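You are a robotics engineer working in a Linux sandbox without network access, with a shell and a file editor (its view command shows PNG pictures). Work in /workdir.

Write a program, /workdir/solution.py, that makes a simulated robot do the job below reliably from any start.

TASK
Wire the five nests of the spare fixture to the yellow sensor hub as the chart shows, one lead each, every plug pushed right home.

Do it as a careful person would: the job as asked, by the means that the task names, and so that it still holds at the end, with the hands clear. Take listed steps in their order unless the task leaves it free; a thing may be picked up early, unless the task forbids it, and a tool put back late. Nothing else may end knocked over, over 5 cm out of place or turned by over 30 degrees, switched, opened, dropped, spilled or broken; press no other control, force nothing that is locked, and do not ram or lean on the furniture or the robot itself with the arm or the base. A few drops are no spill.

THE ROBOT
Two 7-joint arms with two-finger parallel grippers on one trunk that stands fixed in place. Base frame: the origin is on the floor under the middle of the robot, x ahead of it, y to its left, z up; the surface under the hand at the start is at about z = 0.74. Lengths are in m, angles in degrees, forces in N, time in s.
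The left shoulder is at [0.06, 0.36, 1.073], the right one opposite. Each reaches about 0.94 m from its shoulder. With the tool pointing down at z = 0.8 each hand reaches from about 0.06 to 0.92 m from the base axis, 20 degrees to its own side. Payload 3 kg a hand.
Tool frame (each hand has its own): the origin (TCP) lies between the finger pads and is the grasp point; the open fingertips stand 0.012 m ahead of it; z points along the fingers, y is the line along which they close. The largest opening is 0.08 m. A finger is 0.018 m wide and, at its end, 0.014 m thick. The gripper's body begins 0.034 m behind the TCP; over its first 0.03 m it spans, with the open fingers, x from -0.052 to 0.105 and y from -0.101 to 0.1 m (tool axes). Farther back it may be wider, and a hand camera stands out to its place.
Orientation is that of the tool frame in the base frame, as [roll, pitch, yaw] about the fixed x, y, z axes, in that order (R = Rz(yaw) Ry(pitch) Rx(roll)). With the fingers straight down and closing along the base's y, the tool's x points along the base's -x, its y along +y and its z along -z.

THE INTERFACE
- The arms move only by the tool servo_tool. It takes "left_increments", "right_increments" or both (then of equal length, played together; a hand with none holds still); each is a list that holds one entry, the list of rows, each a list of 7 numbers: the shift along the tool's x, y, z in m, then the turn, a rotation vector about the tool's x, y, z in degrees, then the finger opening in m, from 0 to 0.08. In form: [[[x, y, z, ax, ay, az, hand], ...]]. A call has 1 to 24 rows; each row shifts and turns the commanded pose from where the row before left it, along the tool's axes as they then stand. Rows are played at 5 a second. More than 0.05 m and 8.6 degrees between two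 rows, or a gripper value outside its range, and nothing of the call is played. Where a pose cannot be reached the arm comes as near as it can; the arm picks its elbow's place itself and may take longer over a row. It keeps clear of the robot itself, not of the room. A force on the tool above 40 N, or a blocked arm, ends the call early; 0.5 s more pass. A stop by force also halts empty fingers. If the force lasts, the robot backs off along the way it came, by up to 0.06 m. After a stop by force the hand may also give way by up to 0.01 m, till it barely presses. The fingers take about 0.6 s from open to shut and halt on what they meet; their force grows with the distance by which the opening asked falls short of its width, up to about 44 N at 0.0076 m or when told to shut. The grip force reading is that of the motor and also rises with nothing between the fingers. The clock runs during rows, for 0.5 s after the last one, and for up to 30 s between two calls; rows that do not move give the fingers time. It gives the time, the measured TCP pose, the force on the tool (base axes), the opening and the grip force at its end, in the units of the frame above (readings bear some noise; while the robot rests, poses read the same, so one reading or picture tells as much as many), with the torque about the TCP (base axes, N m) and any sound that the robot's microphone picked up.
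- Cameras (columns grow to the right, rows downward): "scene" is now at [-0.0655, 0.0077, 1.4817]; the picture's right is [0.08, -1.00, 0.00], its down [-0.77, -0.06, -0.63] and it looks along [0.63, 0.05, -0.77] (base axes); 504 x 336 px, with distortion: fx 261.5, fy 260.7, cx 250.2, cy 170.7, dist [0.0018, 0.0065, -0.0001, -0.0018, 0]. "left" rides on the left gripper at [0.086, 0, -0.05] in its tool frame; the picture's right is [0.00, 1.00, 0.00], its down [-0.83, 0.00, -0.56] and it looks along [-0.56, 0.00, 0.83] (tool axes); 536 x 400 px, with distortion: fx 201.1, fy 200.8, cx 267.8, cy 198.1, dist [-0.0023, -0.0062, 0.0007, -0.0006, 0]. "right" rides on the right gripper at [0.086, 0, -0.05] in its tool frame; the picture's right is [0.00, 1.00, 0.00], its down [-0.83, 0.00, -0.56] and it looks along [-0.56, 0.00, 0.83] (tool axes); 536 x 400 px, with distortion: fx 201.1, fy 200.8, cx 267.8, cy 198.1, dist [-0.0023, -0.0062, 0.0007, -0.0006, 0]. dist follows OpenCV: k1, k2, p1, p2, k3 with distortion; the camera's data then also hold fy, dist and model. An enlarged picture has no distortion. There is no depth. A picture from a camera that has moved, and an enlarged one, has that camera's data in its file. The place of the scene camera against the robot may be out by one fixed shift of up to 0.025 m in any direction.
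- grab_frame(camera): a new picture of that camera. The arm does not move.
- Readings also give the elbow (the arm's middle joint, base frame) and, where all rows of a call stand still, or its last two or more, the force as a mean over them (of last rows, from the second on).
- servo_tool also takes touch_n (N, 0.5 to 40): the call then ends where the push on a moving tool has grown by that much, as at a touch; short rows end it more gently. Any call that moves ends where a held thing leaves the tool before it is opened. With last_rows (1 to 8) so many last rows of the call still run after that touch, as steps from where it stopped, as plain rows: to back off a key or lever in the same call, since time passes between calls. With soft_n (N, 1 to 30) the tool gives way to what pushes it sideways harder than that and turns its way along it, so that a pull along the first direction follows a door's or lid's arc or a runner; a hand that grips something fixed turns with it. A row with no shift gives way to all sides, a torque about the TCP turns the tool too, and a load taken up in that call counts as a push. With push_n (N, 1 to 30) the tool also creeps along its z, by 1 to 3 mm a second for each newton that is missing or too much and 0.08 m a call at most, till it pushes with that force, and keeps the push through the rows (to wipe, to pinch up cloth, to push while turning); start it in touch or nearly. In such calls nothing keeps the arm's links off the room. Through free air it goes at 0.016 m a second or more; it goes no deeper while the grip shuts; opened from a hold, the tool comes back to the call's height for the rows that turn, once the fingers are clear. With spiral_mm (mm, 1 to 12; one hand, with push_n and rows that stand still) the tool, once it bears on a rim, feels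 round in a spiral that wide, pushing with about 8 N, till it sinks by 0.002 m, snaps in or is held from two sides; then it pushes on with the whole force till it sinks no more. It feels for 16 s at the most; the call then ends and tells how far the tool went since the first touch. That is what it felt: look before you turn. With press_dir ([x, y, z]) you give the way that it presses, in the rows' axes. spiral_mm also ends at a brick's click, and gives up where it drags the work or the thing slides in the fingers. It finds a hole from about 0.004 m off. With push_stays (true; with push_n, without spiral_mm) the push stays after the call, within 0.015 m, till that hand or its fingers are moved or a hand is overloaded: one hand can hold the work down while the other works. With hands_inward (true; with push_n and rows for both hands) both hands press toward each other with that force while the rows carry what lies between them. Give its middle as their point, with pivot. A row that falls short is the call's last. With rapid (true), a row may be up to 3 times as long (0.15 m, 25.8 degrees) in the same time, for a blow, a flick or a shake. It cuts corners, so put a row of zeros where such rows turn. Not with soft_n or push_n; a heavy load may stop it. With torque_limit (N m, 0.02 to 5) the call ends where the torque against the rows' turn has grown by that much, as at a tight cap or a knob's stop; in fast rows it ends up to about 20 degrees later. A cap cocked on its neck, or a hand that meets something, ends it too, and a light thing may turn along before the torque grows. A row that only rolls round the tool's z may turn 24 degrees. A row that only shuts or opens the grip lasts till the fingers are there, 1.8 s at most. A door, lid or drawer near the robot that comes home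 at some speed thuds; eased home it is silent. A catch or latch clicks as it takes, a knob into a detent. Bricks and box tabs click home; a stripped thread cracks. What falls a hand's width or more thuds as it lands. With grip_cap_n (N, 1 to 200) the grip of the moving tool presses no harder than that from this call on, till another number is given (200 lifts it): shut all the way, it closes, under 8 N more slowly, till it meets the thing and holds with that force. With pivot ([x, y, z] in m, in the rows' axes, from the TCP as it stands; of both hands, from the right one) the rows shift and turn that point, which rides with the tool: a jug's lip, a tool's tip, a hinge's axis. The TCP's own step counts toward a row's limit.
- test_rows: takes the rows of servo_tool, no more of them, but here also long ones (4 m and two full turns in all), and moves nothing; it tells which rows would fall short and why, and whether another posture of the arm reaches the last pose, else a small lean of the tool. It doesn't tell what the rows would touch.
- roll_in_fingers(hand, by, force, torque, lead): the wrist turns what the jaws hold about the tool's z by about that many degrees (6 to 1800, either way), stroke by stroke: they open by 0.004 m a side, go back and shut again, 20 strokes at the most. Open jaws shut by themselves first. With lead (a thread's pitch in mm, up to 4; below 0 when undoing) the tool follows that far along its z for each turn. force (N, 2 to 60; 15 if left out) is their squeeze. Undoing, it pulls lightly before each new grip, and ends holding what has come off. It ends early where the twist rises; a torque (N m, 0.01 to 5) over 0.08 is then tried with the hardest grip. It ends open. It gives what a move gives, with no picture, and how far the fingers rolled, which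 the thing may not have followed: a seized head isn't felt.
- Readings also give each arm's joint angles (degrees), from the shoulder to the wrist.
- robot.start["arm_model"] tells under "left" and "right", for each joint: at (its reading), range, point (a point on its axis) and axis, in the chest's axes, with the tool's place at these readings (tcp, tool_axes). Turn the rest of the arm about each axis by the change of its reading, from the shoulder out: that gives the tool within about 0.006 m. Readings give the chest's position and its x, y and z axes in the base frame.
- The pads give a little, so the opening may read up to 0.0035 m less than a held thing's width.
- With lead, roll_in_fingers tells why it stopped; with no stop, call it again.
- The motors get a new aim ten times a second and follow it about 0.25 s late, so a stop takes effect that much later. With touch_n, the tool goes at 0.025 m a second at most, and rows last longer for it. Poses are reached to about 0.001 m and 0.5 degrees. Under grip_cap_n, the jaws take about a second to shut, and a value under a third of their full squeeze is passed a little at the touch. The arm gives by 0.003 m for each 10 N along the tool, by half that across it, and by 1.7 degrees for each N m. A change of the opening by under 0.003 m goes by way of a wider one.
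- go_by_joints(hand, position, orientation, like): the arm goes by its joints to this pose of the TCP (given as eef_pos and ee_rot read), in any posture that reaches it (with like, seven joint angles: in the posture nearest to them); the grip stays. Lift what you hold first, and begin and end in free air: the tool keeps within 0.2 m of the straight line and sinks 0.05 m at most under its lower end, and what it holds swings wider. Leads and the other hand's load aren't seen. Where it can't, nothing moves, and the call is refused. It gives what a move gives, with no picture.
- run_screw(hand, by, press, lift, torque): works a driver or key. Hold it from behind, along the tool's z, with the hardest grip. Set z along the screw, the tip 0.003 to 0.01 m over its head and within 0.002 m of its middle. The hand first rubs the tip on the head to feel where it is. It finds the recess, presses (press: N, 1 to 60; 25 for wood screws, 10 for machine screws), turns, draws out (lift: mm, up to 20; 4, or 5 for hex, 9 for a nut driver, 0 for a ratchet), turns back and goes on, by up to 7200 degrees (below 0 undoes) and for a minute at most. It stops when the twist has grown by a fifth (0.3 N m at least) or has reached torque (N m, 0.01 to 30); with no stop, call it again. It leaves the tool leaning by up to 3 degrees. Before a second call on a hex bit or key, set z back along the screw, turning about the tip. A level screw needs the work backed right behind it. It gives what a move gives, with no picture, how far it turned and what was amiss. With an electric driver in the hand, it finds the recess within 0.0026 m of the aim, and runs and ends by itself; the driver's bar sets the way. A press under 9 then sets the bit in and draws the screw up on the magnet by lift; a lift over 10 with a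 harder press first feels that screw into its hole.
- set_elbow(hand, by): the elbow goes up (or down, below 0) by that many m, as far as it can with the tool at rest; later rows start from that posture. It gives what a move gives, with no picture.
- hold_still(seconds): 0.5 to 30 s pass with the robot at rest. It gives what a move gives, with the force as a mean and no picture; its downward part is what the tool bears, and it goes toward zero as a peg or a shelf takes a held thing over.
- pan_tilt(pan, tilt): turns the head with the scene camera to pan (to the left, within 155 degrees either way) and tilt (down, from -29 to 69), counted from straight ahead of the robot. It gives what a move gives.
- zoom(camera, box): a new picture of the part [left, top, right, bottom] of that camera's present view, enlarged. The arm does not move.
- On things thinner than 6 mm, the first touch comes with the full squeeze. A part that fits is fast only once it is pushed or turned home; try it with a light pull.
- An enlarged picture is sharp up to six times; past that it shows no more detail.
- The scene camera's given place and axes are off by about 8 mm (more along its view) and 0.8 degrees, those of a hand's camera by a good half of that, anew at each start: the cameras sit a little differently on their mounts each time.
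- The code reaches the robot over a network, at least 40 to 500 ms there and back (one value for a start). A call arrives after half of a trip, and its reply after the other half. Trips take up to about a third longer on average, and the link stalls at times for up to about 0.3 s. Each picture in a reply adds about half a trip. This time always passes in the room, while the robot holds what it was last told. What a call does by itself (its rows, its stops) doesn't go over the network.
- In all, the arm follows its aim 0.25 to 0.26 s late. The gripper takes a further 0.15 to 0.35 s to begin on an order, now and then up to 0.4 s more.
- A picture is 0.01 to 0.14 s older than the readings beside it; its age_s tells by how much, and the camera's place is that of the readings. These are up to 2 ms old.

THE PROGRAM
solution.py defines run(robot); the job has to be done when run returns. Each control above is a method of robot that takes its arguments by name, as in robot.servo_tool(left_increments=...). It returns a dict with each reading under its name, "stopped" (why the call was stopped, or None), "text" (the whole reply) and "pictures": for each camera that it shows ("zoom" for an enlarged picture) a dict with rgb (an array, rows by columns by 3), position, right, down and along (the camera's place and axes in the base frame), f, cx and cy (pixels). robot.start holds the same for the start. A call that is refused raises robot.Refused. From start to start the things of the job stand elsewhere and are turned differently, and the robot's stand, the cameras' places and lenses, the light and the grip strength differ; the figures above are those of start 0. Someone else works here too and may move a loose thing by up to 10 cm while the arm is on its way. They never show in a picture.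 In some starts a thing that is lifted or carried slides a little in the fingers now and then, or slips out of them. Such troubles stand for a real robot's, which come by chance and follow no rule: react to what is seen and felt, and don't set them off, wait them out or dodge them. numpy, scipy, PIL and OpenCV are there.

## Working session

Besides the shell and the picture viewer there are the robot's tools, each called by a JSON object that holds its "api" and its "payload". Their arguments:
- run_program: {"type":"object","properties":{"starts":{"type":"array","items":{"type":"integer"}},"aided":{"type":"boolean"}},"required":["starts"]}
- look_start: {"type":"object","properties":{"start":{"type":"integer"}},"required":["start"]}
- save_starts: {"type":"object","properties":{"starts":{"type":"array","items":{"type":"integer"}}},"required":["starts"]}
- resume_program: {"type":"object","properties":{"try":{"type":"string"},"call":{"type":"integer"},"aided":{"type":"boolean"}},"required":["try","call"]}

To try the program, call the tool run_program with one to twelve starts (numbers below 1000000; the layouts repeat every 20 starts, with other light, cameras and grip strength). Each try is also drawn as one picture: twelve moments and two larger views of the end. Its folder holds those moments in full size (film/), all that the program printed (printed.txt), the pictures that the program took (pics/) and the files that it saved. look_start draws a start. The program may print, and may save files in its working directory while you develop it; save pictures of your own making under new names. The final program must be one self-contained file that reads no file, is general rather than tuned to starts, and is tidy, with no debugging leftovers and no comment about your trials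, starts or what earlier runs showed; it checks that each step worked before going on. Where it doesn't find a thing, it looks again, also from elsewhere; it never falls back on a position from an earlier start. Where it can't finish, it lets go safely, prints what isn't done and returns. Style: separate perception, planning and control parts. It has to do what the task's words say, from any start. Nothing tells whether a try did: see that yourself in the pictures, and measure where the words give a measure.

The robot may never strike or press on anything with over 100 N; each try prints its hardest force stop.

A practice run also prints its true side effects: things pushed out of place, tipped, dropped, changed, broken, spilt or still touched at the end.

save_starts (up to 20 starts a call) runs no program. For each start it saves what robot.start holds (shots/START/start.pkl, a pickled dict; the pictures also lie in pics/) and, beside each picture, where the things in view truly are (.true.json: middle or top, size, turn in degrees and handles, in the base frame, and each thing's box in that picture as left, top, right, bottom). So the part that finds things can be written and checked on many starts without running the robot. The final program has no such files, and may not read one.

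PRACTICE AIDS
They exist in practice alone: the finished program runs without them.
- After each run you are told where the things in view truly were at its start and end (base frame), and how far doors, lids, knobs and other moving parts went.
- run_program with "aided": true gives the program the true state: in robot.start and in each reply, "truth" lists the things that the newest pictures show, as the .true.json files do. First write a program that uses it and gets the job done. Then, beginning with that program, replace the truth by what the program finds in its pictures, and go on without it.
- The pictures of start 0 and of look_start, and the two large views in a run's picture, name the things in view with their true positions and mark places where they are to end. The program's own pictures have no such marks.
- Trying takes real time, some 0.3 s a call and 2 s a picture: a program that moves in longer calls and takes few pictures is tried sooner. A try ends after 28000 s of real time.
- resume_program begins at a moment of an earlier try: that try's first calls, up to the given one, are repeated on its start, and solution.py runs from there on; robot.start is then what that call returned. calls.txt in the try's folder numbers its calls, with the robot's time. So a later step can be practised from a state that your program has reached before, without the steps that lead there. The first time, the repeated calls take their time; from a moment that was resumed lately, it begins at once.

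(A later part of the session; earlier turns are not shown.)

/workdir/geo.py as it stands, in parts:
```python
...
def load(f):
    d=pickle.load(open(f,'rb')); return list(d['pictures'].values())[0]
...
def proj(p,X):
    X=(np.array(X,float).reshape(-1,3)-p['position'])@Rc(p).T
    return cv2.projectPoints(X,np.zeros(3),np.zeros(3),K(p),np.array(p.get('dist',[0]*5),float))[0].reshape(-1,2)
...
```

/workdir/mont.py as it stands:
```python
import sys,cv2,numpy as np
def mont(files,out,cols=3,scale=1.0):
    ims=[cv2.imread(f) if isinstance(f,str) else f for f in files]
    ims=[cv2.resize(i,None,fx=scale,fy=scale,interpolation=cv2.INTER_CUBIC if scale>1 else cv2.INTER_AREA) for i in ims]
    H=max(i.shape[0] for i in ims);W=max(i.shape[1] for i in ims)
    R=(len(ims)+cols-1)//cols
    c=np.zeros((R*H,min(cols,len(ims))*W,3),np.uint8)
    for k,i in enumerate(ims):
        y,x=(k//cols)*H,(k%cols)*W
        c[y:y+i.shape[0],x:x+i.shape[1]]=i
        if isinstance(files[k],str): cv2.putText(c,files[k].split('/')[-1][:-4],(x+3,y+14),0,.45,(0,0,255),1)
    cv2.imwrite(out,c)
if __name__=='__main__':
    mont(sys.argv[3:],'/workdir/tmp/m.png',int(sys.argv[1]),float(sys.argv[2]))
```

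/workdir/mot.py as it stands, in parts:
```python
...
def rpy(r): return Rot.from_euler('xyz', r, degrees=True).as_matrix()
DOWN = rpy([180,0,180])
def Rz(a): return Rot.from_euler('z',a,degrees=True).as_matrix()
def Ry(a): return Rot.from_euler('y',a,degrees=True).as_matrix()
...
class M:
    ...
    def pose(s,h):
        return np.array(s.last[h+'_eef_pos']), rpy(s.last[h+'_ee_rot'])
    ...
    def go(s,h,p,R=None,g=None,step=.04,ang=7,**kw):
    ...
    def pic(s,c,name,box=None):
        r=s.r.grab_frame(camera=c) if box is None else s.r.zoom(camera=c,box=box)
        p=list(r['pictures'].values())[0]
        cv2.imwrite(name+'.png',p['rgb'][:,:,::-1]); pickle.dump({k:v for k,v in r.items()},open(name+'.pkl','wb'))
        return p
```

View /workdir/tmp/m.png

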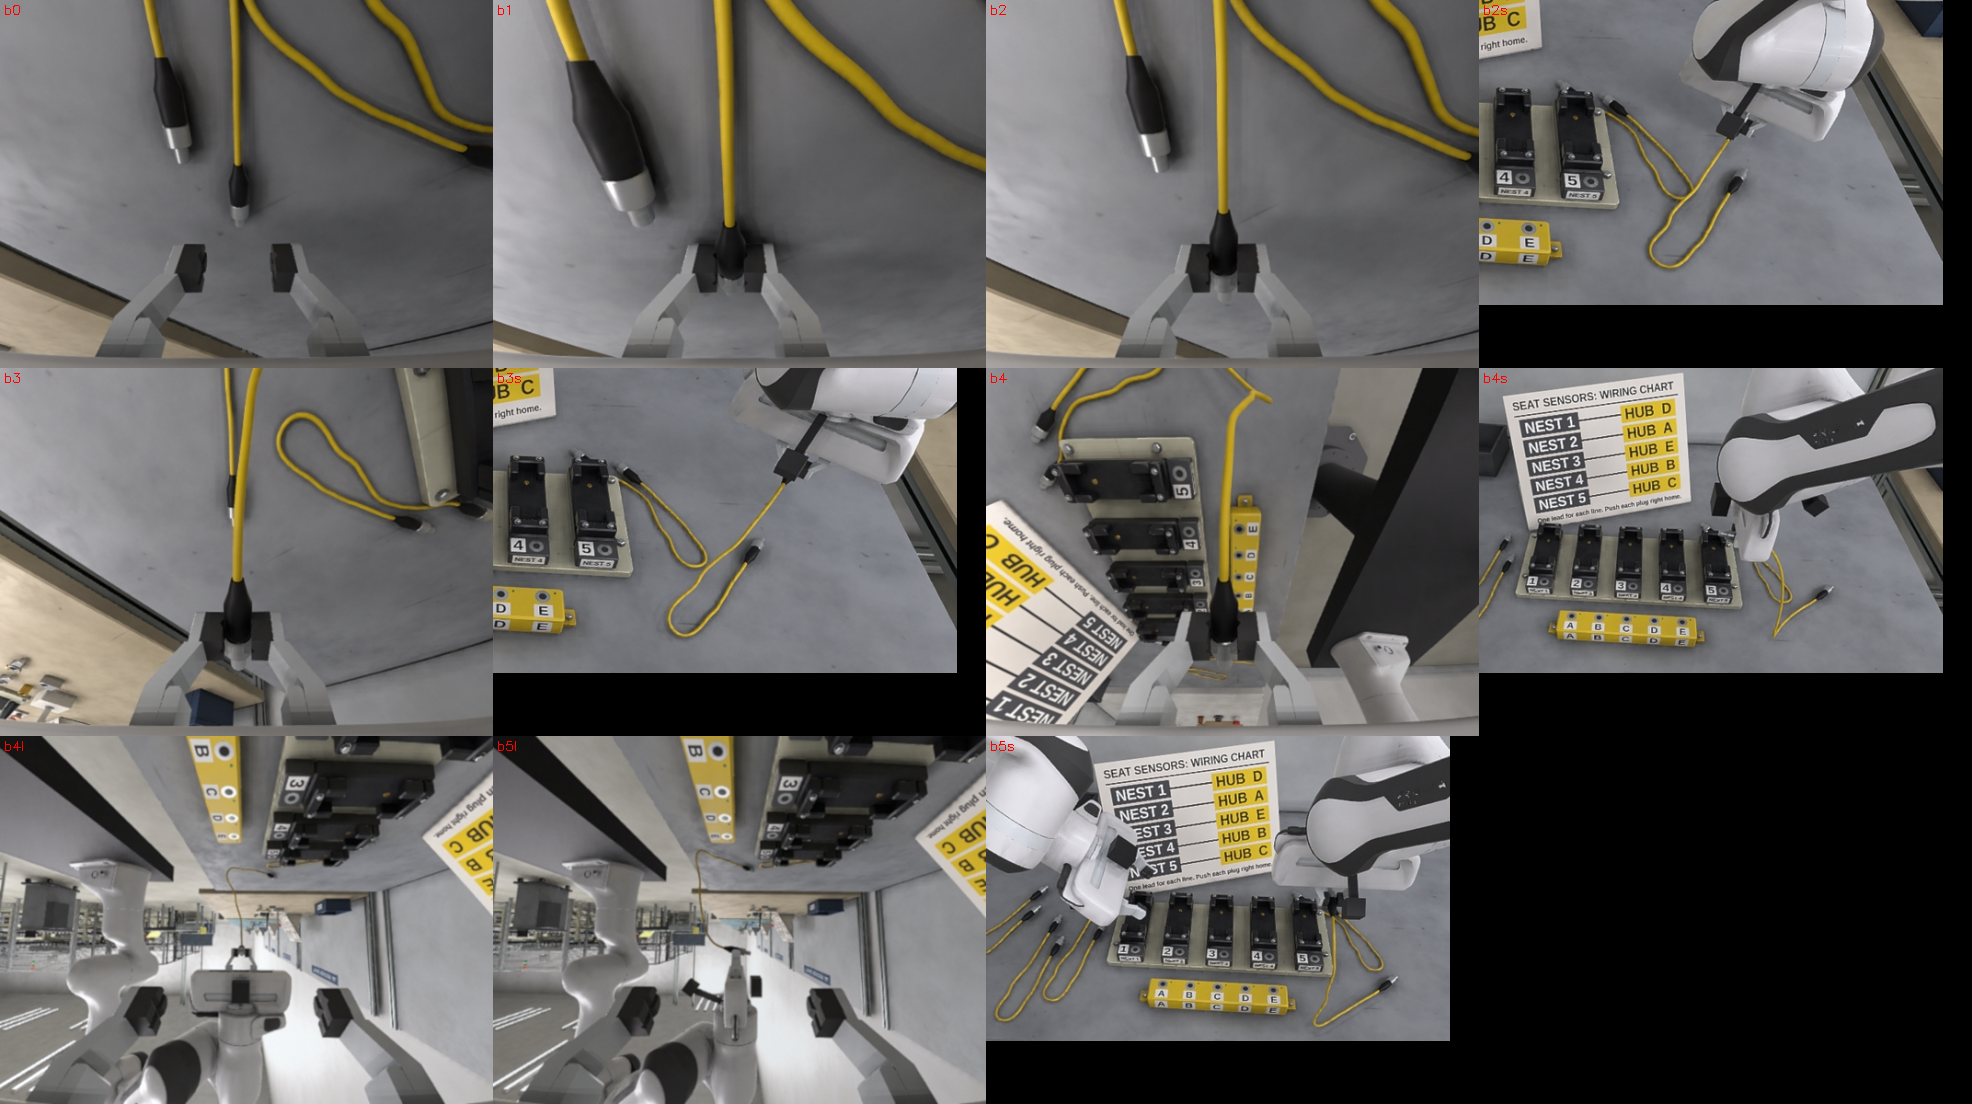

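View /workdir/runs/004_start0/film.png

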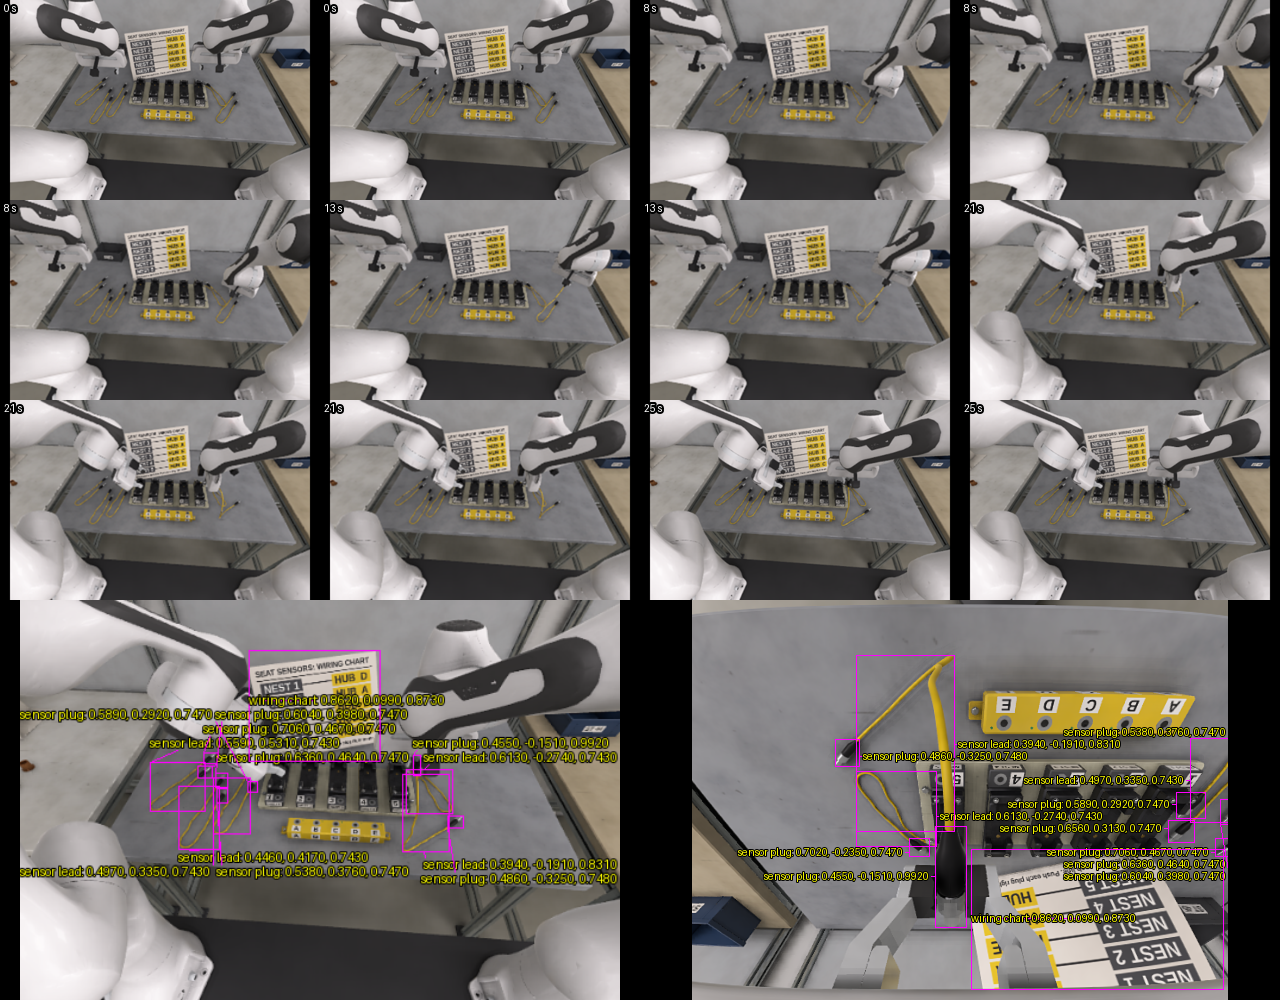

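```bash
cd /workdir; cat > body.py <<'EOF'
def run(robot):
    m=M(robot); m.gap['right']=0
    m.go('left',[0.45,0.12,1.03],Rz(-90)@DOWN@Ry(-56))
    m.go('left',[0.45,0.12,1.03],Rz(-90)@DOWN@Ry(-56))
    m.pic('left','c0')
    m.pic('left','c1',[168,130,368,280])
    m.go('right',[0.45,-0.15,1.0],Rz(90)@DOWN)
    m.pic('left','c2',[148,130,388,310])
EOF
cat mot.py body.py > solution.py; tail -3 runs/004_start0/calls.txt
```

```text
20 24.8 s servo_tool
21 24.9 s grab_frame
22 25.0 s zoom
```

{"api": "resume_program", "payload": {"try": "runs/004_start0", "call": 20, "aided": true}}

```text
start 0: the program ran to its end; ended at 30 s after 6 calls; force stops 0; side effects: sw lead a is still touched; picture: runs/005_start0/film.png
truly, at the start (base frame, m): sensor lead middle [0.559, 0.531, 0.743]; sensor plug middle [0.706, 0.467, 0.747], turned -119.0 degrees; sensor plug middle [0.636, 0.464, 0.747], turned -119.0 degrees; sensor lead middle [0.446, 0.417, 0.743]; sensor plug middle [0.604, 0.398, 0.747], turned -102.0 degrees; sensor plug middle [0.538, 0.376, 0.747], turned -102.0 degrees; sensor lead middle [0.497, 0.335, 0.743]; sensor plug middle [0.656, 0.313, 0.747], turned -103.0 degrees; sensor plug middle [0.589, 0.292, 0.747], turned -103.0 degrees; sensor lead middle [0.613, -0.274, 0.743]; sensor plug middle [0.727, -0.17, 0.747], turned -52.0 degrees; sensor plug middle [0.702, -0.235, 0.747], turned -52.0 degrees; sensor lead middle [0.488, -0.316, 0.743]; sensor plug middle [0.626, -0.396, 0.747], turned -126.0 degrees; sensor plug middle [0.556, -0.391, 0.747], turned -126.0 degrees
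truly, at the end (base frame, m): sensor lead middle [0.559, 0.531, 0.743]; sensor plug middle [0.706, 0.467, 0.747], turned -119.0 degrees; sensor plug middle [0.636, 0.464, 0.747], turned -119.0 degrees; sensor lead middle [0.446, 0.417, 0.743]; sensor plug middle [0.604, 0.398, 0.747], turned -102.0 degrees; sensor plug middle [0.538, 0.376, 0.747], turned -102.0 degrees; sensor lead middle [0.497, 0.335, 0.743]; sensor plug middle [0.656, 0.313, 0.747], turned -103.0 degrees; sensor plug middle [0.589, 0.292, 0.747], turned -103.0 degrees; sensor lead middle [0.613, -0.274, 0.743]; sensor plug middle [0.727, -0.17, 0.747], turned -52.0 degrees; sensor plug middle [0.702, -0.235, 0.747], turned -52.0 degrees; sensor lead middle [0.409, -0.223, 0.842]; sensor plug middle [0.451, -0.147, 0.992], turned -2.0 degrees; sensor plug middle [0.485, -0.325, 0.748], turned 53.0 degrees
left go [0.45 0.12 1.03] err [-0.0008 -0.0013  0.0013] 0.44 F [-0.4, -0.1, -0.7] gap 0.0802 0.0 stop None t 25.7 []
left go [0.45 0.12 1.03] err [-0.0008  0.0004 -0.0007] 0.22 F [-0.2, 0.3, 0.8] gap 0.0802 0.0 stop None t 26.5 []
right go [ 0.45 -0.15  1.  ] err [0.0004 0.0004 0.0012] 0.42 F [1.0, 0.1, -0.2] gap 0.0135 43.9 stop None t 30.1 []
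```

```bash
cd /workdir; python3 -c "
from geo import *
from mot import rpy
def plane(f,U,V,out):
    d=pickle.load(open(f,'rb'));p=load(f)
    R=rpy(d['right_ee_rot']);t=np.array(d['right_eef_pos'])
    us=np.arange(-.14,.14,.0003);vs=np.arange(-.16,.04,.0003)
    X=t+us[None,:,None]*R[:,U]+vs[:,None,None]*R[:,V]
    uv=proj(p,X.reshape(-1,3)).reshape(len(vs),len(us),2).astype(np.float32)
    im=cv2.remap(p['rgb'],uv[...,0],uv[...,1],cv2.INTER_CUBIC)[:,:,::-1].copy()
    for k in range(-14,15,2):
        x=int((k*.01+.14)/.0003);cv2.line(im,(x,0),(x,999),(0,255,0) if k==0 else (255,128,0),1);cv2.putText(im,str(k*10),(x+2,660),0,.4,(0,0,255))
    for k in range(-16,5,2):
        y=int((k*.01+.16)/.0003);cv2.line(im,(0,y),(999,y),(0,255,0) if k==0 else (255,128,0),1);cv2.putText(im,str(k*10),(2,y-2),0,.4,(0,0,255))
    cv2.imwrite(out,im)
plane('runs/005_start0/c1.pkl',0,2,'tmp/o1.png')
plane('runs/005_start0/c2.pkl',1,2,'tmp/o2.png')
"; python3 mont.py 2 1 tmp/o1.png tmp/o2.png
```

```text
Traceback (most recent call last):
  File "<string>", line 16, in <module>
    plane('runs/005_start0/c1.pkl',0,2,'tmp/o1.png')
    ~~~~~^^^^^^^^^^^^^^^^^^^^^^^^^^^^^^^^^^^^^^^^^^^
  File "<string>", line 6, in plane
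    R=rpy(d['right_ee_rot']);t=np.array(d['right_eef_pos'])
          ~^^^^^^^^^^^^^^^^
KeyError: 'right_ee_rot'
```

View /workdir/tmp/m.png

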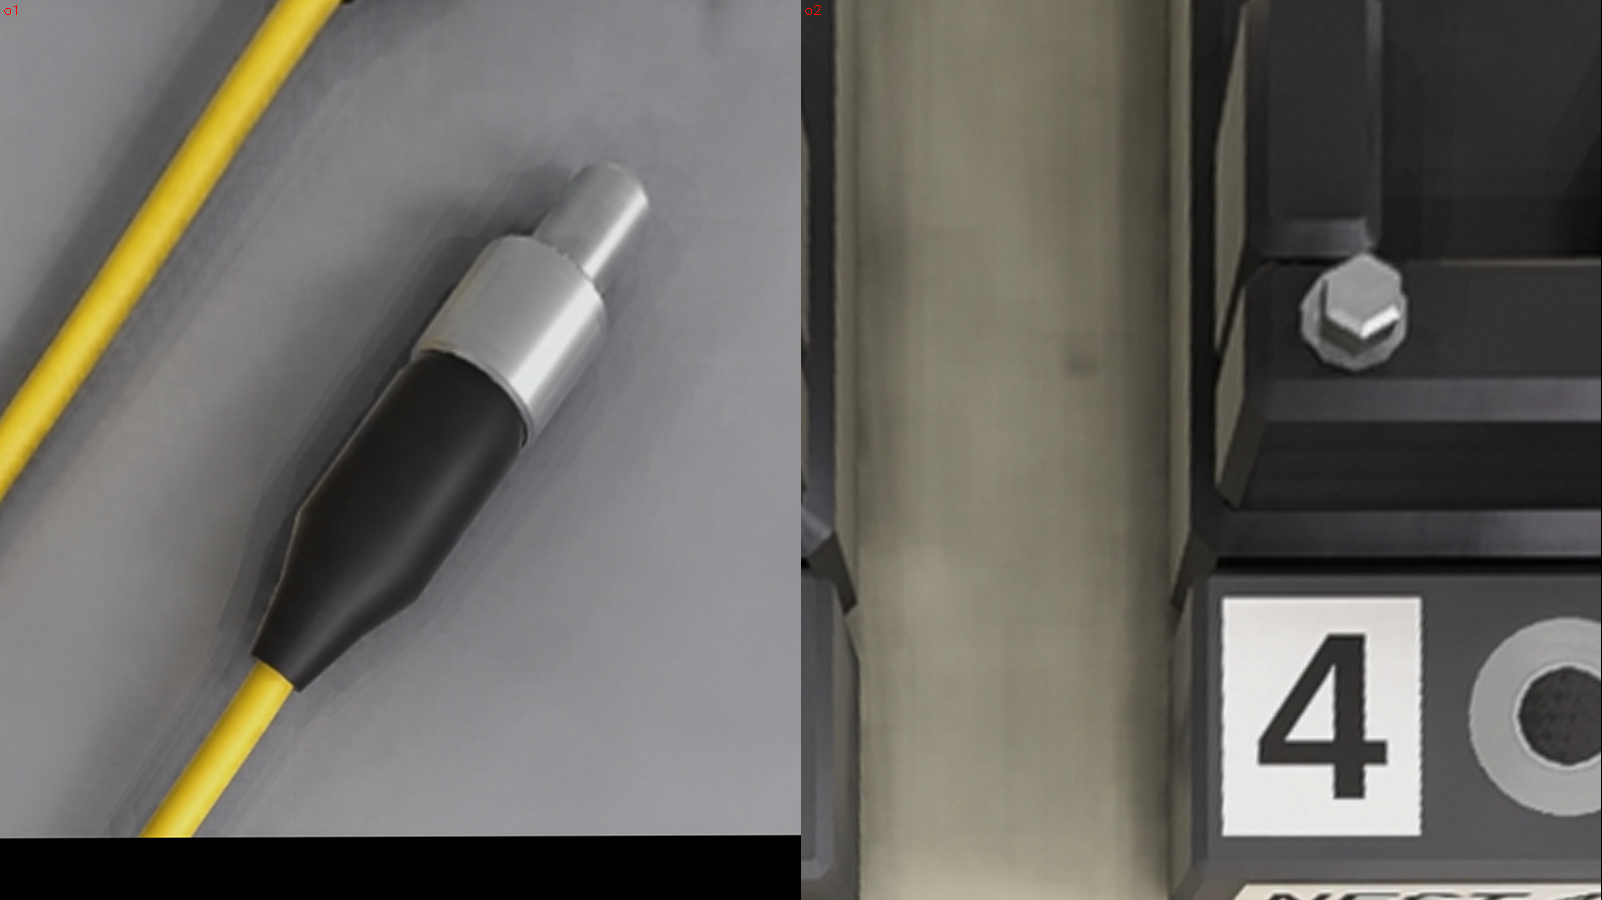

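```bash
cd /workdir; python3 -c "
from geo import *
from mot import *
d=pickle.load(open('runs/005_start0/c1.pkl','rb'));print(d.keys(),d['text'])
d=pickle.load(open('runs/005_start0/c0.pkl','rb'));print(d.keys(),d['text'])
def plane(f,U,V,R,t,out):
    p=load(f)
    us=np.arange(-.14,.14,.0003);vs=np.arange(-.16,.04,.0003)
    X=t+us[None,:,None]*R[:,U]+vs[:,None,None]*R[:,V]
    uv=proj(p,X.reshape(-1,3)).reshape(len(vs),len(us),2).astype(np.float32)
    im=cv2.remap(p['rgb'],uv[...,0],uv[...,1],cv2.INTER_CUBIC)[:,:,::-1].copy()
    for k in range(-14,15,2):
        x=int((k*.01+.14)/.0003);cv2.line(im,(x,0),(x,999),(0,255,0) if k==0 else (255,128,0),1);cv2.putText(im,str(k*10),(x+2,660),0,.4,(0,0,255))
    for k in range(-16,5,2):
        y=int((k*.01+.16)/.0003);cv2.line(im,(0,y),(999,y),(0,255,0) if k==0 else (255,128,0),1);cv2.putText(im,str(k*10),(2,y-2),0,.4,(0,0,255))
    cv2.imwrite(out,im)
plane('runs/005_start0/c1.pkl',0,2,DOWN,np.array([.451,-.15,1]),'tmp/o1.png')
plane('runs/005_start0/c2.pkl',1,2,Rz(90)@DOWN,np.array([.4504,-.15,1.001]),'tmp/o2.png')
"; python3 mont.py 2 1 tmp/o1.png tmp/o2.png
```

```text
dict_keys(['stopped', 'text', '2.63 times; it has an f, cx and cy of its own', 'truth', 'pictures']) 2.63 times; it has an f, cx and cy of its own
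dict_keys(['stopped', 'text', 'taken', 'truth', 'pictures']) taken
```

View /workdir/tmp/m.png

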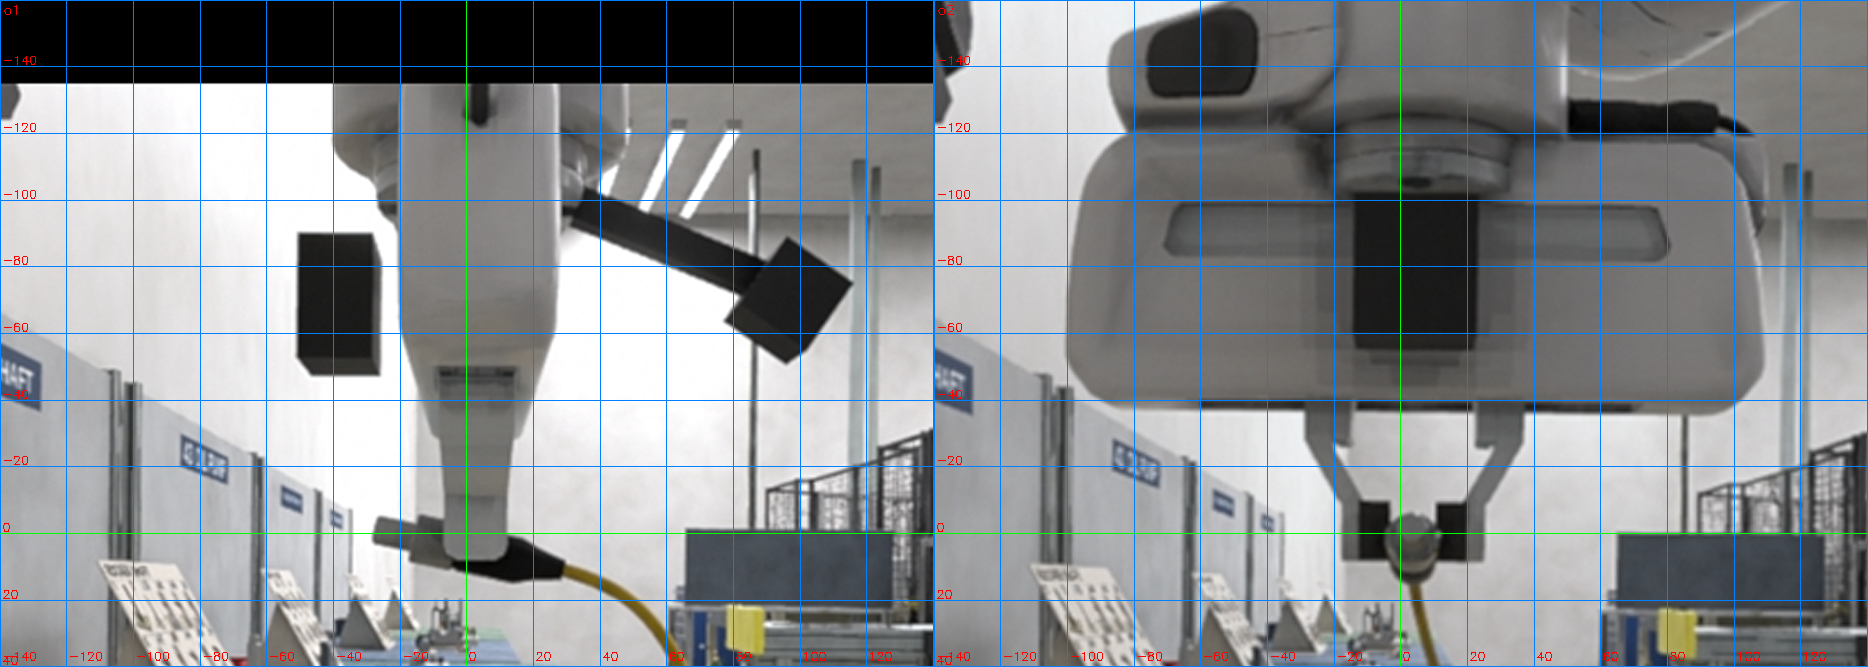

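```bash
cd /workdir; cat >> mot.py <<'EOF'
    def settle(s,h,p,R=None,**kw):
        s.go(h,p,R,**kw); return s.go(h,p,R)
    def held(s,h,cam=None,name=None):
        r=s.r.grab_frame(camera=cam or h)
        if name: cv2.imwrite(name+'.png',r['pictures'][cam or h]['rgb'][:,:,::-1]); pickle.dump(dict(r,state=s.last),open(name+'.pkl','wb'))
        p,R=s.pose(h)
        T=r['truth']; T=T['things'] if isinstance(T,dict) else T
        P=[t for t in T if t['name']=='sensor plug']
        if not P: print('no plug'); return
        t=min(P,key=lambda t:np.linalg.norm(np.array(t['centre'])-p))
        print('HELD',name,{k:v for k,v in t.items() if k not in('name','box')},'in tool',np.round(1000*R.T@(np.array(t['centre'])-p),1))
        return t
    def wait(s,t=.5):
        s.last=s.r.hold_still(seconds=t); return s.last
EOF
cat > body.py <<'EOF'
def run(robot):
    m=M(robot); h='right'
    m.go('left',[0.45,0.45,1.05],DOWN)
    c=np.array([0.626,-0.396,0.747]); yaw=-36
    a=Rz(yaw)@[1,0,0]
    print(robot.start['text'])
    m.go(h,[0.6,-0.39,0.95],Rz(yaw)@DOWN)
    print(m.last['text'])
    m.go(h,[0.6,-0.39,0.95],Rz(yaw+90)@DOWN)
    m.go(h,[0.6,-0.39,0.95],Rz(yaw+180)@DOWN)
    print(m.last['text'])
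    R=Rz(yaw)@Ry(-42)@Rz(180)@DOWN
    p=c-a*0.006
    m.settle(h,p+[0,0,.04],R,g=0.03)
    m.held(h,name='d0')
    m.go(h,p+[0,0,-.01],R,touch_n=3)
    q=m.pose(h)[0]
    m.go(h,[p[0],p[1],q[2]+.001],R)
    m.go(h,[p[0],p[1],q[2]+.001],R,g=0.0)
    m.held(h,name='d1')
    m.go(h,p+[0,0,.02],R)
    m.held(h,name='d2')
    m.go(h,p+[0,0,.10],R)
    m.held(h,name='d3')
    m.wait(10)
    m.held(h,name='d4')
    m.go(h,[0.5,-0.25,0.92],Rz(180)@DOWN)
    m.held(h,name='d5')
    print(m.last['text'])
    R=Ry(48)@Rz(180)@DOWN
    m.go(h,[0.45,-0.15,0.92],R)
    print(m.last['text'])
    m.held(h,name='d6')
    m.pic('scene','d6s',[200,100,400,230])
EOF
cat mot.py body.py > solution.py
```

```text
(no output)
```

{"api": "run_program", "payload": {"starts": [0], "aided": true}}

```text
start 0: the program ran to its end; ended at 36 s after 22 calls; force stops 0; side effects: sw lead a is still touched; picture: runs/006_start0/film.png
truly, at the start (base frame, m): sensor lead middle [0.559, 0.531, 0.743]; sensor plug middle [0.706, 0.467, 0.747], turned -119.0 degrees; sensor plug middle [0.636, 0.464, 0.747], turned -119.0 degrees; sensor lead middle [0.446, 0.417, 0.743]; sensor plug middle [0.604, 0.398, 0.747], turned -102.0 degrees; sensor plug middle [0.538, 0.376, 0.747], turned -102.0 degrees; sensor lead middle [0.497, 0.335, 0.743]; sensor plug middle [0.656, 0.313, 0.747], turned -103.0 degrees; sensor plug middle [0.589, 0.292, 0.747], turned -103.0 degrees; sensor lead middle [0.613, -0.274, 0.743]; sensor plug middle [0.727, -0.17, 0.747], turned -52.0 degrees; sensor plug middle [0.702, -0.235, 0.747], turned -52.0 degrees; sensor lead middle [0.488, -0.316, 0.743]; sensor plug middle [0.626, -0.396, 0.747], turned -126.0 degrees; sensor plug middle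 [0.556, -0.391, 0.747], turned -126.0 degrees
truly, at the end (base frame, m): sensor lead middle [0.559, 0.531, 0.743]; sensor plug middle [0.706, 0.467, 0.747], turned -119.0 degrees; sensor plug middle [0.636, 0.464, 0.747], turned -119.0 degrees; sensor lead middle [0.446, 0.417, 0.743]; sensor plug middle [0.604, 0.398, 0.747], turned -102.0 degrees; sensor plug middle [0.538, 0.376, 0.747], turned -102.0 degrees; sensor lead middle [0.497, 0.335, 0.743]; sensor plug middle [0.656, 0.313, 0.747], turned -103.0 degrees; sensor plug middle [0.589, 0.292, 0.747], turned -103.0 degrees; sensor lead middle [0.613, -0.274, 0.743]; sensor plug middle [0.727, -0.17, 0.747], turned -52.0 degrees; sensor lead middle [0.394, -0.211, 0.847]; sensor plug middle [0.443, -0.148, 0.916], turned -92.0 degrees; sensor plug middle [0.492, -0.329, 0.75], turned 177.0 degrees
 stop None t 20.1 []
HELD d3 {'centre': [0.623, -0.398, 0.839], 'size': [0.015, 0.015, 0.056], 'yaw': -126.0, 'tilt': 90, 'foot_top_z': [0.832, 0.847]} in tool [-2.  -0.7 10.3]
HELD d4 {'centre': [0.623, -0.399, 0.839], 'size': [0.015, 0.015, 0.056], 'yaw': -126.0, 'tilt': 90, 'foot_top_z': [0.832, 0.847]} in tool [-1.8  0.1 10.5]
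right go [ 0.5  -0.25  0.92] err [-0.0019  0.0011 -0.0013] 0.66 F [-0.3, 0.6, -0.7] gap 0.0132 44.3 stop None t 33.3 []
HELD d5 {'centre': [0.497, -0.249, 0.908], 'size': [0.015, 0.015, 0.056], 'yaw': -91.0, 'tilt': 52, 'foot_top_z': [0.885, 0.932]} in tool [-1.1  0.1 10.7]
time_s: 33.3
left_eef_pos: [0.4494, 0.4503, 1.0496]
left_ee_rot: [-180.0, 0.0, -179.9]
left_wrist_force: [-0.1, 0.0, 0.4]
left_ft_torque: [0.0, -0.02, 0.02]
left_finger_gap: 0.0802
left_finger_force: 0.0
left_joint angles: [-4.7, -24.7, -8.1, 147.2, -4.0, 57.4, -9.8]
left_elbow: [0.0033, 0.3689, 1.3937]
right_eef_pos: [0.4981, -0.2489, 0.9187]
right_ee_rot: [-179.8, -0.2, 0.6]
right_wrist_force: [-0.3, 0.6, -0.7]
right_ft_torque: [-0.03, 0.01, 0.01]
right_finger_gap: 0.0132
right_finger_force: 44.3
right_joint angles: [21.4, -1.6, -7.2, 146.3, -0.2, 35.0, -166.2]
right_elbow: [0.1346, -0.3437, 1.3888]
right joints allow a turn about the tool's z of: [280.0, -40.0]
chest position: [-0.0, 0.0001, 1.073]
chest axes: [[1.0, 0.0, -0.0001], [0.0, 1.0, -0.0001], [0.0001, 0.0001, 1.0]]
head pan, tilt: [4.5, 50.7]
right go [ 0.45 -0.15  0.92] err [0.0008 0.0017 0.0023] 0.22 F [0.4, -0.5, 0.2] gap 0.0132 44.3 stop None t 35.5 []
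time_s: 35.5
left_eef_pos: [0.4493, 0.4502, 1.0497]
left_ee_rot: [-180.0, 0.0, 180.0]
left_wrist_force: [-0.2, 0.1, 1.1]
left_ft_torque: [0.02, 0.0, 0.02]
left_finger_gap: 0.0802
left_finger_force: 0.0
left_joint angles: [-4.7, -24.7, -8.0, 147.2, -4.0, 57.4, -9.8]
left_elbow: [0.0033, 0.3689, 1.3937]
right_eef_pos: [0.4508, -0.1483, 0.9223]
right_ee_rot: [179.9, 48.2, 0.0]
right_wrist_force: [0.4, -0.5, 0.2]
right_ft_torque: [0.0, -0.03, 0.0]
right_finger_gap: 0.0132
right_finger_force: 44.3
right_joint angles: [22.5, 21.8, -1.4, 113.1, 15.9, 91.4, -165.5]
right_elbow: [0.2408, -0.2889, 1.3351]
right joints allow a turn about the tool's z of: [320.0, -50.0]
chest position: [-0.0001, -0.0, 1.073]
chest axes: [[1.0, 0.0, 0.0001], [0.0, 1.0, 0.0], [-0.0001, 0.0, 1.0]]
head pan, tilt: [4.5, 50.7]
HELD d6 {'centre': [0.443, -0.148, 0.916], 'size': [0.015, 0.015, 0.056], 'yaw': -92.0, 'tilt': 4, 'foot_top_z': [0.888, 0.945]} in tool [-0.5 -0.3 10. ]
```

```bash
cd /workdir/runs/006_start0; grep -E "^(HELD|right go|right joints)" printed.txt | cut -c1-200; python3 ../../mont.py 4 0.9 d0.png d1.png d2.png d3.png d4.png d5.png d6.png d6s.png
```

```text
right go [ 0.6  -0.39  0.95] err [-0.0008 -0.0027 -0.0009] 0.17 F [0.3, -0.6, 0.3] gap 0.0803 0.2 stop None t 3.7 []
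right joints allow a turn about the tool's z of: [90.0, -240.0]
right go [ 0.6  -0.39  0.95] err [0.0013 0.0022 0.0011] 0.37 F [-0.2, -0.9, 0.0] gap 0.0803 0.1 stop None t 7.0 []
right go [ 0.6  -0.39  0.95] err [-0.0009  0.0003 -0.0001] 0.22 F [0.6, -0.3, -0.1] gap 0.0803 0.0 stop None t 10.2 []
right joints allow a turn about the tool's z of: [270.0, -60.0]
right go [ 0.6211 -0.3925  0.787 ] err [ 0.0004 -0.0003 -0.001 ] 0.36 F [0.1, -0.3, 0.0] gap 0.0296 0.0 stop None t 12.4 []
right go [ 0.6211 -0.3925  0.787 ] err [-0.0011 -0.001   0.0003] 0.24 F [0.0, 0.1, 0.4] gap 0.0296 0.1 stop None t 13.3 []
HELD d0 {'centre': [0.626, -0.396, 0.747], 'size': [0.015, 0.015, 0.056], 'yaw': -126.0, 'tilt': 90, 'foot_top_z': [0.74, 0.755]} in tool [-22.3  -1.5  34.2]
right go [ 0.6211 -0.3925  0.737 ] err [0.0017 0.0005 0.0183] 0.24 F [-0.1, 0.3, -0.3] gap 0.0296 0.1 stop stopped in row 2 (right hand): the force on the tool changed by as much as was asked; the com
right go [ 0.6211 -0.3925  0.7563] err [-0.0002  0.0001 -0.0003] 0.28 F [-0.5, 0.1, -0.3] gap 0.0296 0.0 stop None t 16.5 []
right go [ 0.6211 -0.3925  0.7563] err [-0.     -0.     -0.0003] 0.48 F [0.6, -0.7, 0.1] gap 0.0132 44.0 stop None t 17.8 []
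HELD d1 {'centre': [0.626, -0.396, 0.748], 'size': [0.015, 0.015, 0.056], 'yaw': -126.0, 'tilt': 90, 'foot_top_z': [0.74, 0.755]} in tool [-0.9 -0.1 10. ]
right go [ 0.6211 -0.3925  0.767 ] err [ 0.0011  0.0001 -0.0004] 0.57 F [0.4, 0.7, 0.2] gap 0.0132 44.2 stop None t 18.7 []
HELD d2 {'centre': [0.627, -0.396, 0.758], 'size': [0.015, 0.015, 0.056], 'yaw': -126.0, 'tilt': 89, 'foot_top_z': [0.751, 0.766]} in tool [-1.2  0.  10.4]
right go [ 0.6211 -0.3925  0.847 ] err [-0.0029 -0.0029  0.001 ] 0.24 F [-0.6, 0.1, -0.6] gap 0.0132 44.1 stop None t 20.1 []
HELD d3 {'centre': [0.623, -0.398, 0.839], 'size': [0.015, 0.015, 0.056], 'yaw': -126.0, 'tilt': 90, 'foot_top_z': [0.832, 0.847]} in tool [-2.  -0.7 10.3]
HELD d4 {'centre': [0.623, -0.399, 0.839], 'size': [0.015, 0.015, 0.056], 'yaw': -126.0, 'tilt': 90, 'foot_top_z': [0.832, 0.847]} in tool [-1.8  0.1 10.5]
right go [ 0.5  -0.25  0.92] err [-0.0019  0.0011 -0.0013] 0.66 F [-0.3, 0.6, -0.7] gap 0.0132 44.3 stop None t 33.3 []
HELD d5 {'centre': [0.497, -0.249, 0.908], 'size': [0.015, 0.015, 0.056], 'yaw': -91.0, 'tilt': 52, 'foot_top_z': [0.885, 0.932]} in tool [-1.1  0.1 10.7]
right joints allow a turn about the tool's z of: [280.0, -40.0]
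right go [ 0.45 -0.15  0.92] err [0.0008 0.0017 0.0023] 0.22 F [0.4, -0.5, 0.2] gap 0.0132 44.3 stop None t 35.5 []
right joints allow a turn about the tool's z of: [320.0, -50.0]
HELD d6 {'centre': [0.443, -0.148, 0.916], 'size': [0.015, 0.015, 0.056], 'yaw': -92.0, 'tilt': 4, 'foot_top_z': [0.888, 0.945]} in tool [-0.5 -0.3 10. ]
```

View /workdir/tmp/m.png

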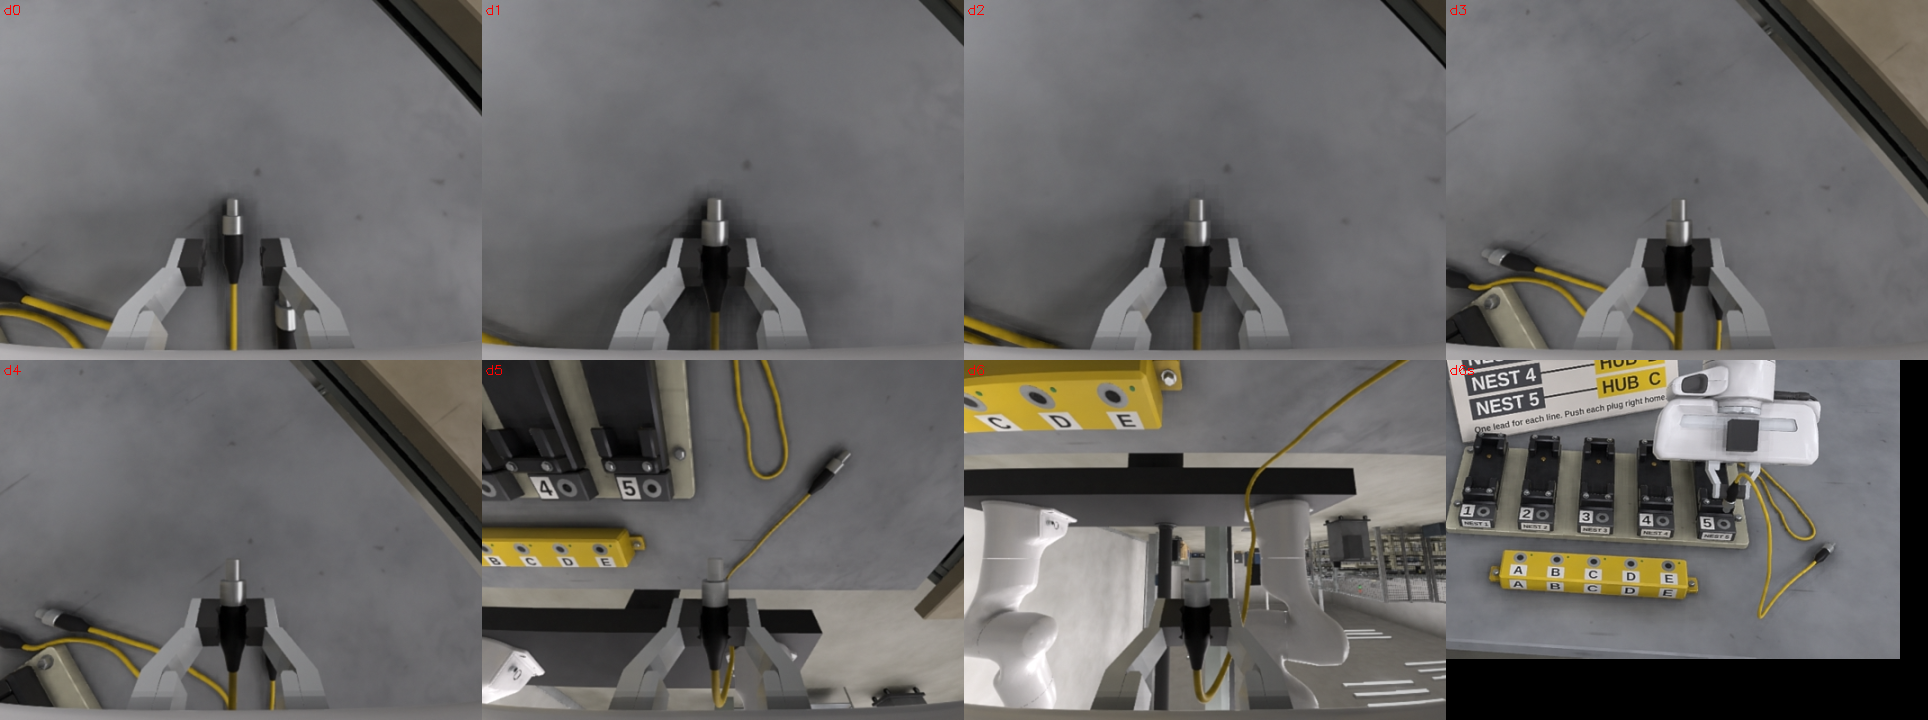

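```bash
cd /workdir; cat > body.py <<'EOF'
def run(robot):
    m=M(robot)
    import geo_inline
EOF
cat > body.py <<'EOF'
def save(m,h,name,box=None):
    r=m.r.grab_frame(camera=h) if box is None else m.r.zoom(camera=h,box=box)
    p=list(r['pictures'].values())[0]
    cv2.imwrite(name+'.png',p['rgb'][:,:,::-1]); pickle.dump(dict(r,state={k:v for k,v in m.last.items() if k!='pictures'}),open(name+'.pkl','wb'))
    return p
def run(robot):
    m=M(robot)
    m.go('left',[0.45,0.50,1.10],DOWN)
    m.go('right',[0.45,-0.50,1.10],DOWN)
    m.wait(.5)
    p=save(m,'scene','s0')
    save(m,'scene','s1',[130,50,370,230])
    hsv=cv2.cvtColor(p['rgb'],cv2.COLOR_RGB2HSV)
    y=((hsv[...,0]>15)&(hsv[...,0]<35)&(hsv[...,1]>130)&(hsv[...,2]>70)).astype(np.uint8)
    y=cv2.morphologyEx(cv2.morphologyEx(y,cv2.MORPH_CLOSE,np.ones((1,9))),cv2.MORPH_OPEN,np.ones((2,35)))
    n,l,st,cen=cv2.connectedComponentsWithStats(y)
    u,v=cen[1+np.argmax(st[1:,2])]
    d=p['along']+p['right']*(u-p['cx'])/p['f']+p['down']*(v-p['cy'])/p['f']
    hub=p['position']+d*(0.765-p['position'][2])/d[2]
    print('hub',hub)
    c=hub+[0.06,0,0]
    for h,s in (('left',1),('right',-1)):
        for k,(yaw,tilt,dy,dist) in enumerate([(0,24,0,.24),(-60*s,15,0.03*s,.22),(50*s,34,0.03*s,.22),(0,-5,0,.20)]):
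            R=Rz(yaw)@Ry(tilt)@DOWN
            cam=c+[0,dy,0]-dist*(R@np.array([-.563,0,.826]))
            if tilt<0: cam=c+[-0.07,0,.19]
            m.go(h,cam-R@np.array([.086,0,-.05]),R); m.wait(1)
            save(m,h,f'{h}{k}')
        m.go(h,[0.45,0.5*s,1.05],DOWN)
        for k,(x,y,z) in enumerate([(0.62,0.33,1.0),(0.72,0.36,0.93)]):
            m.go(h,[x,y*s,z],Ry(20)@DOWN); m.wait(.5); save(m,h,f'{h}L{k}')
        m.go(h,[0.45,0.5*s,1.05],DOWN)
EOF
cat mot.py body.py > solution.py
```

```text
(no output)
```

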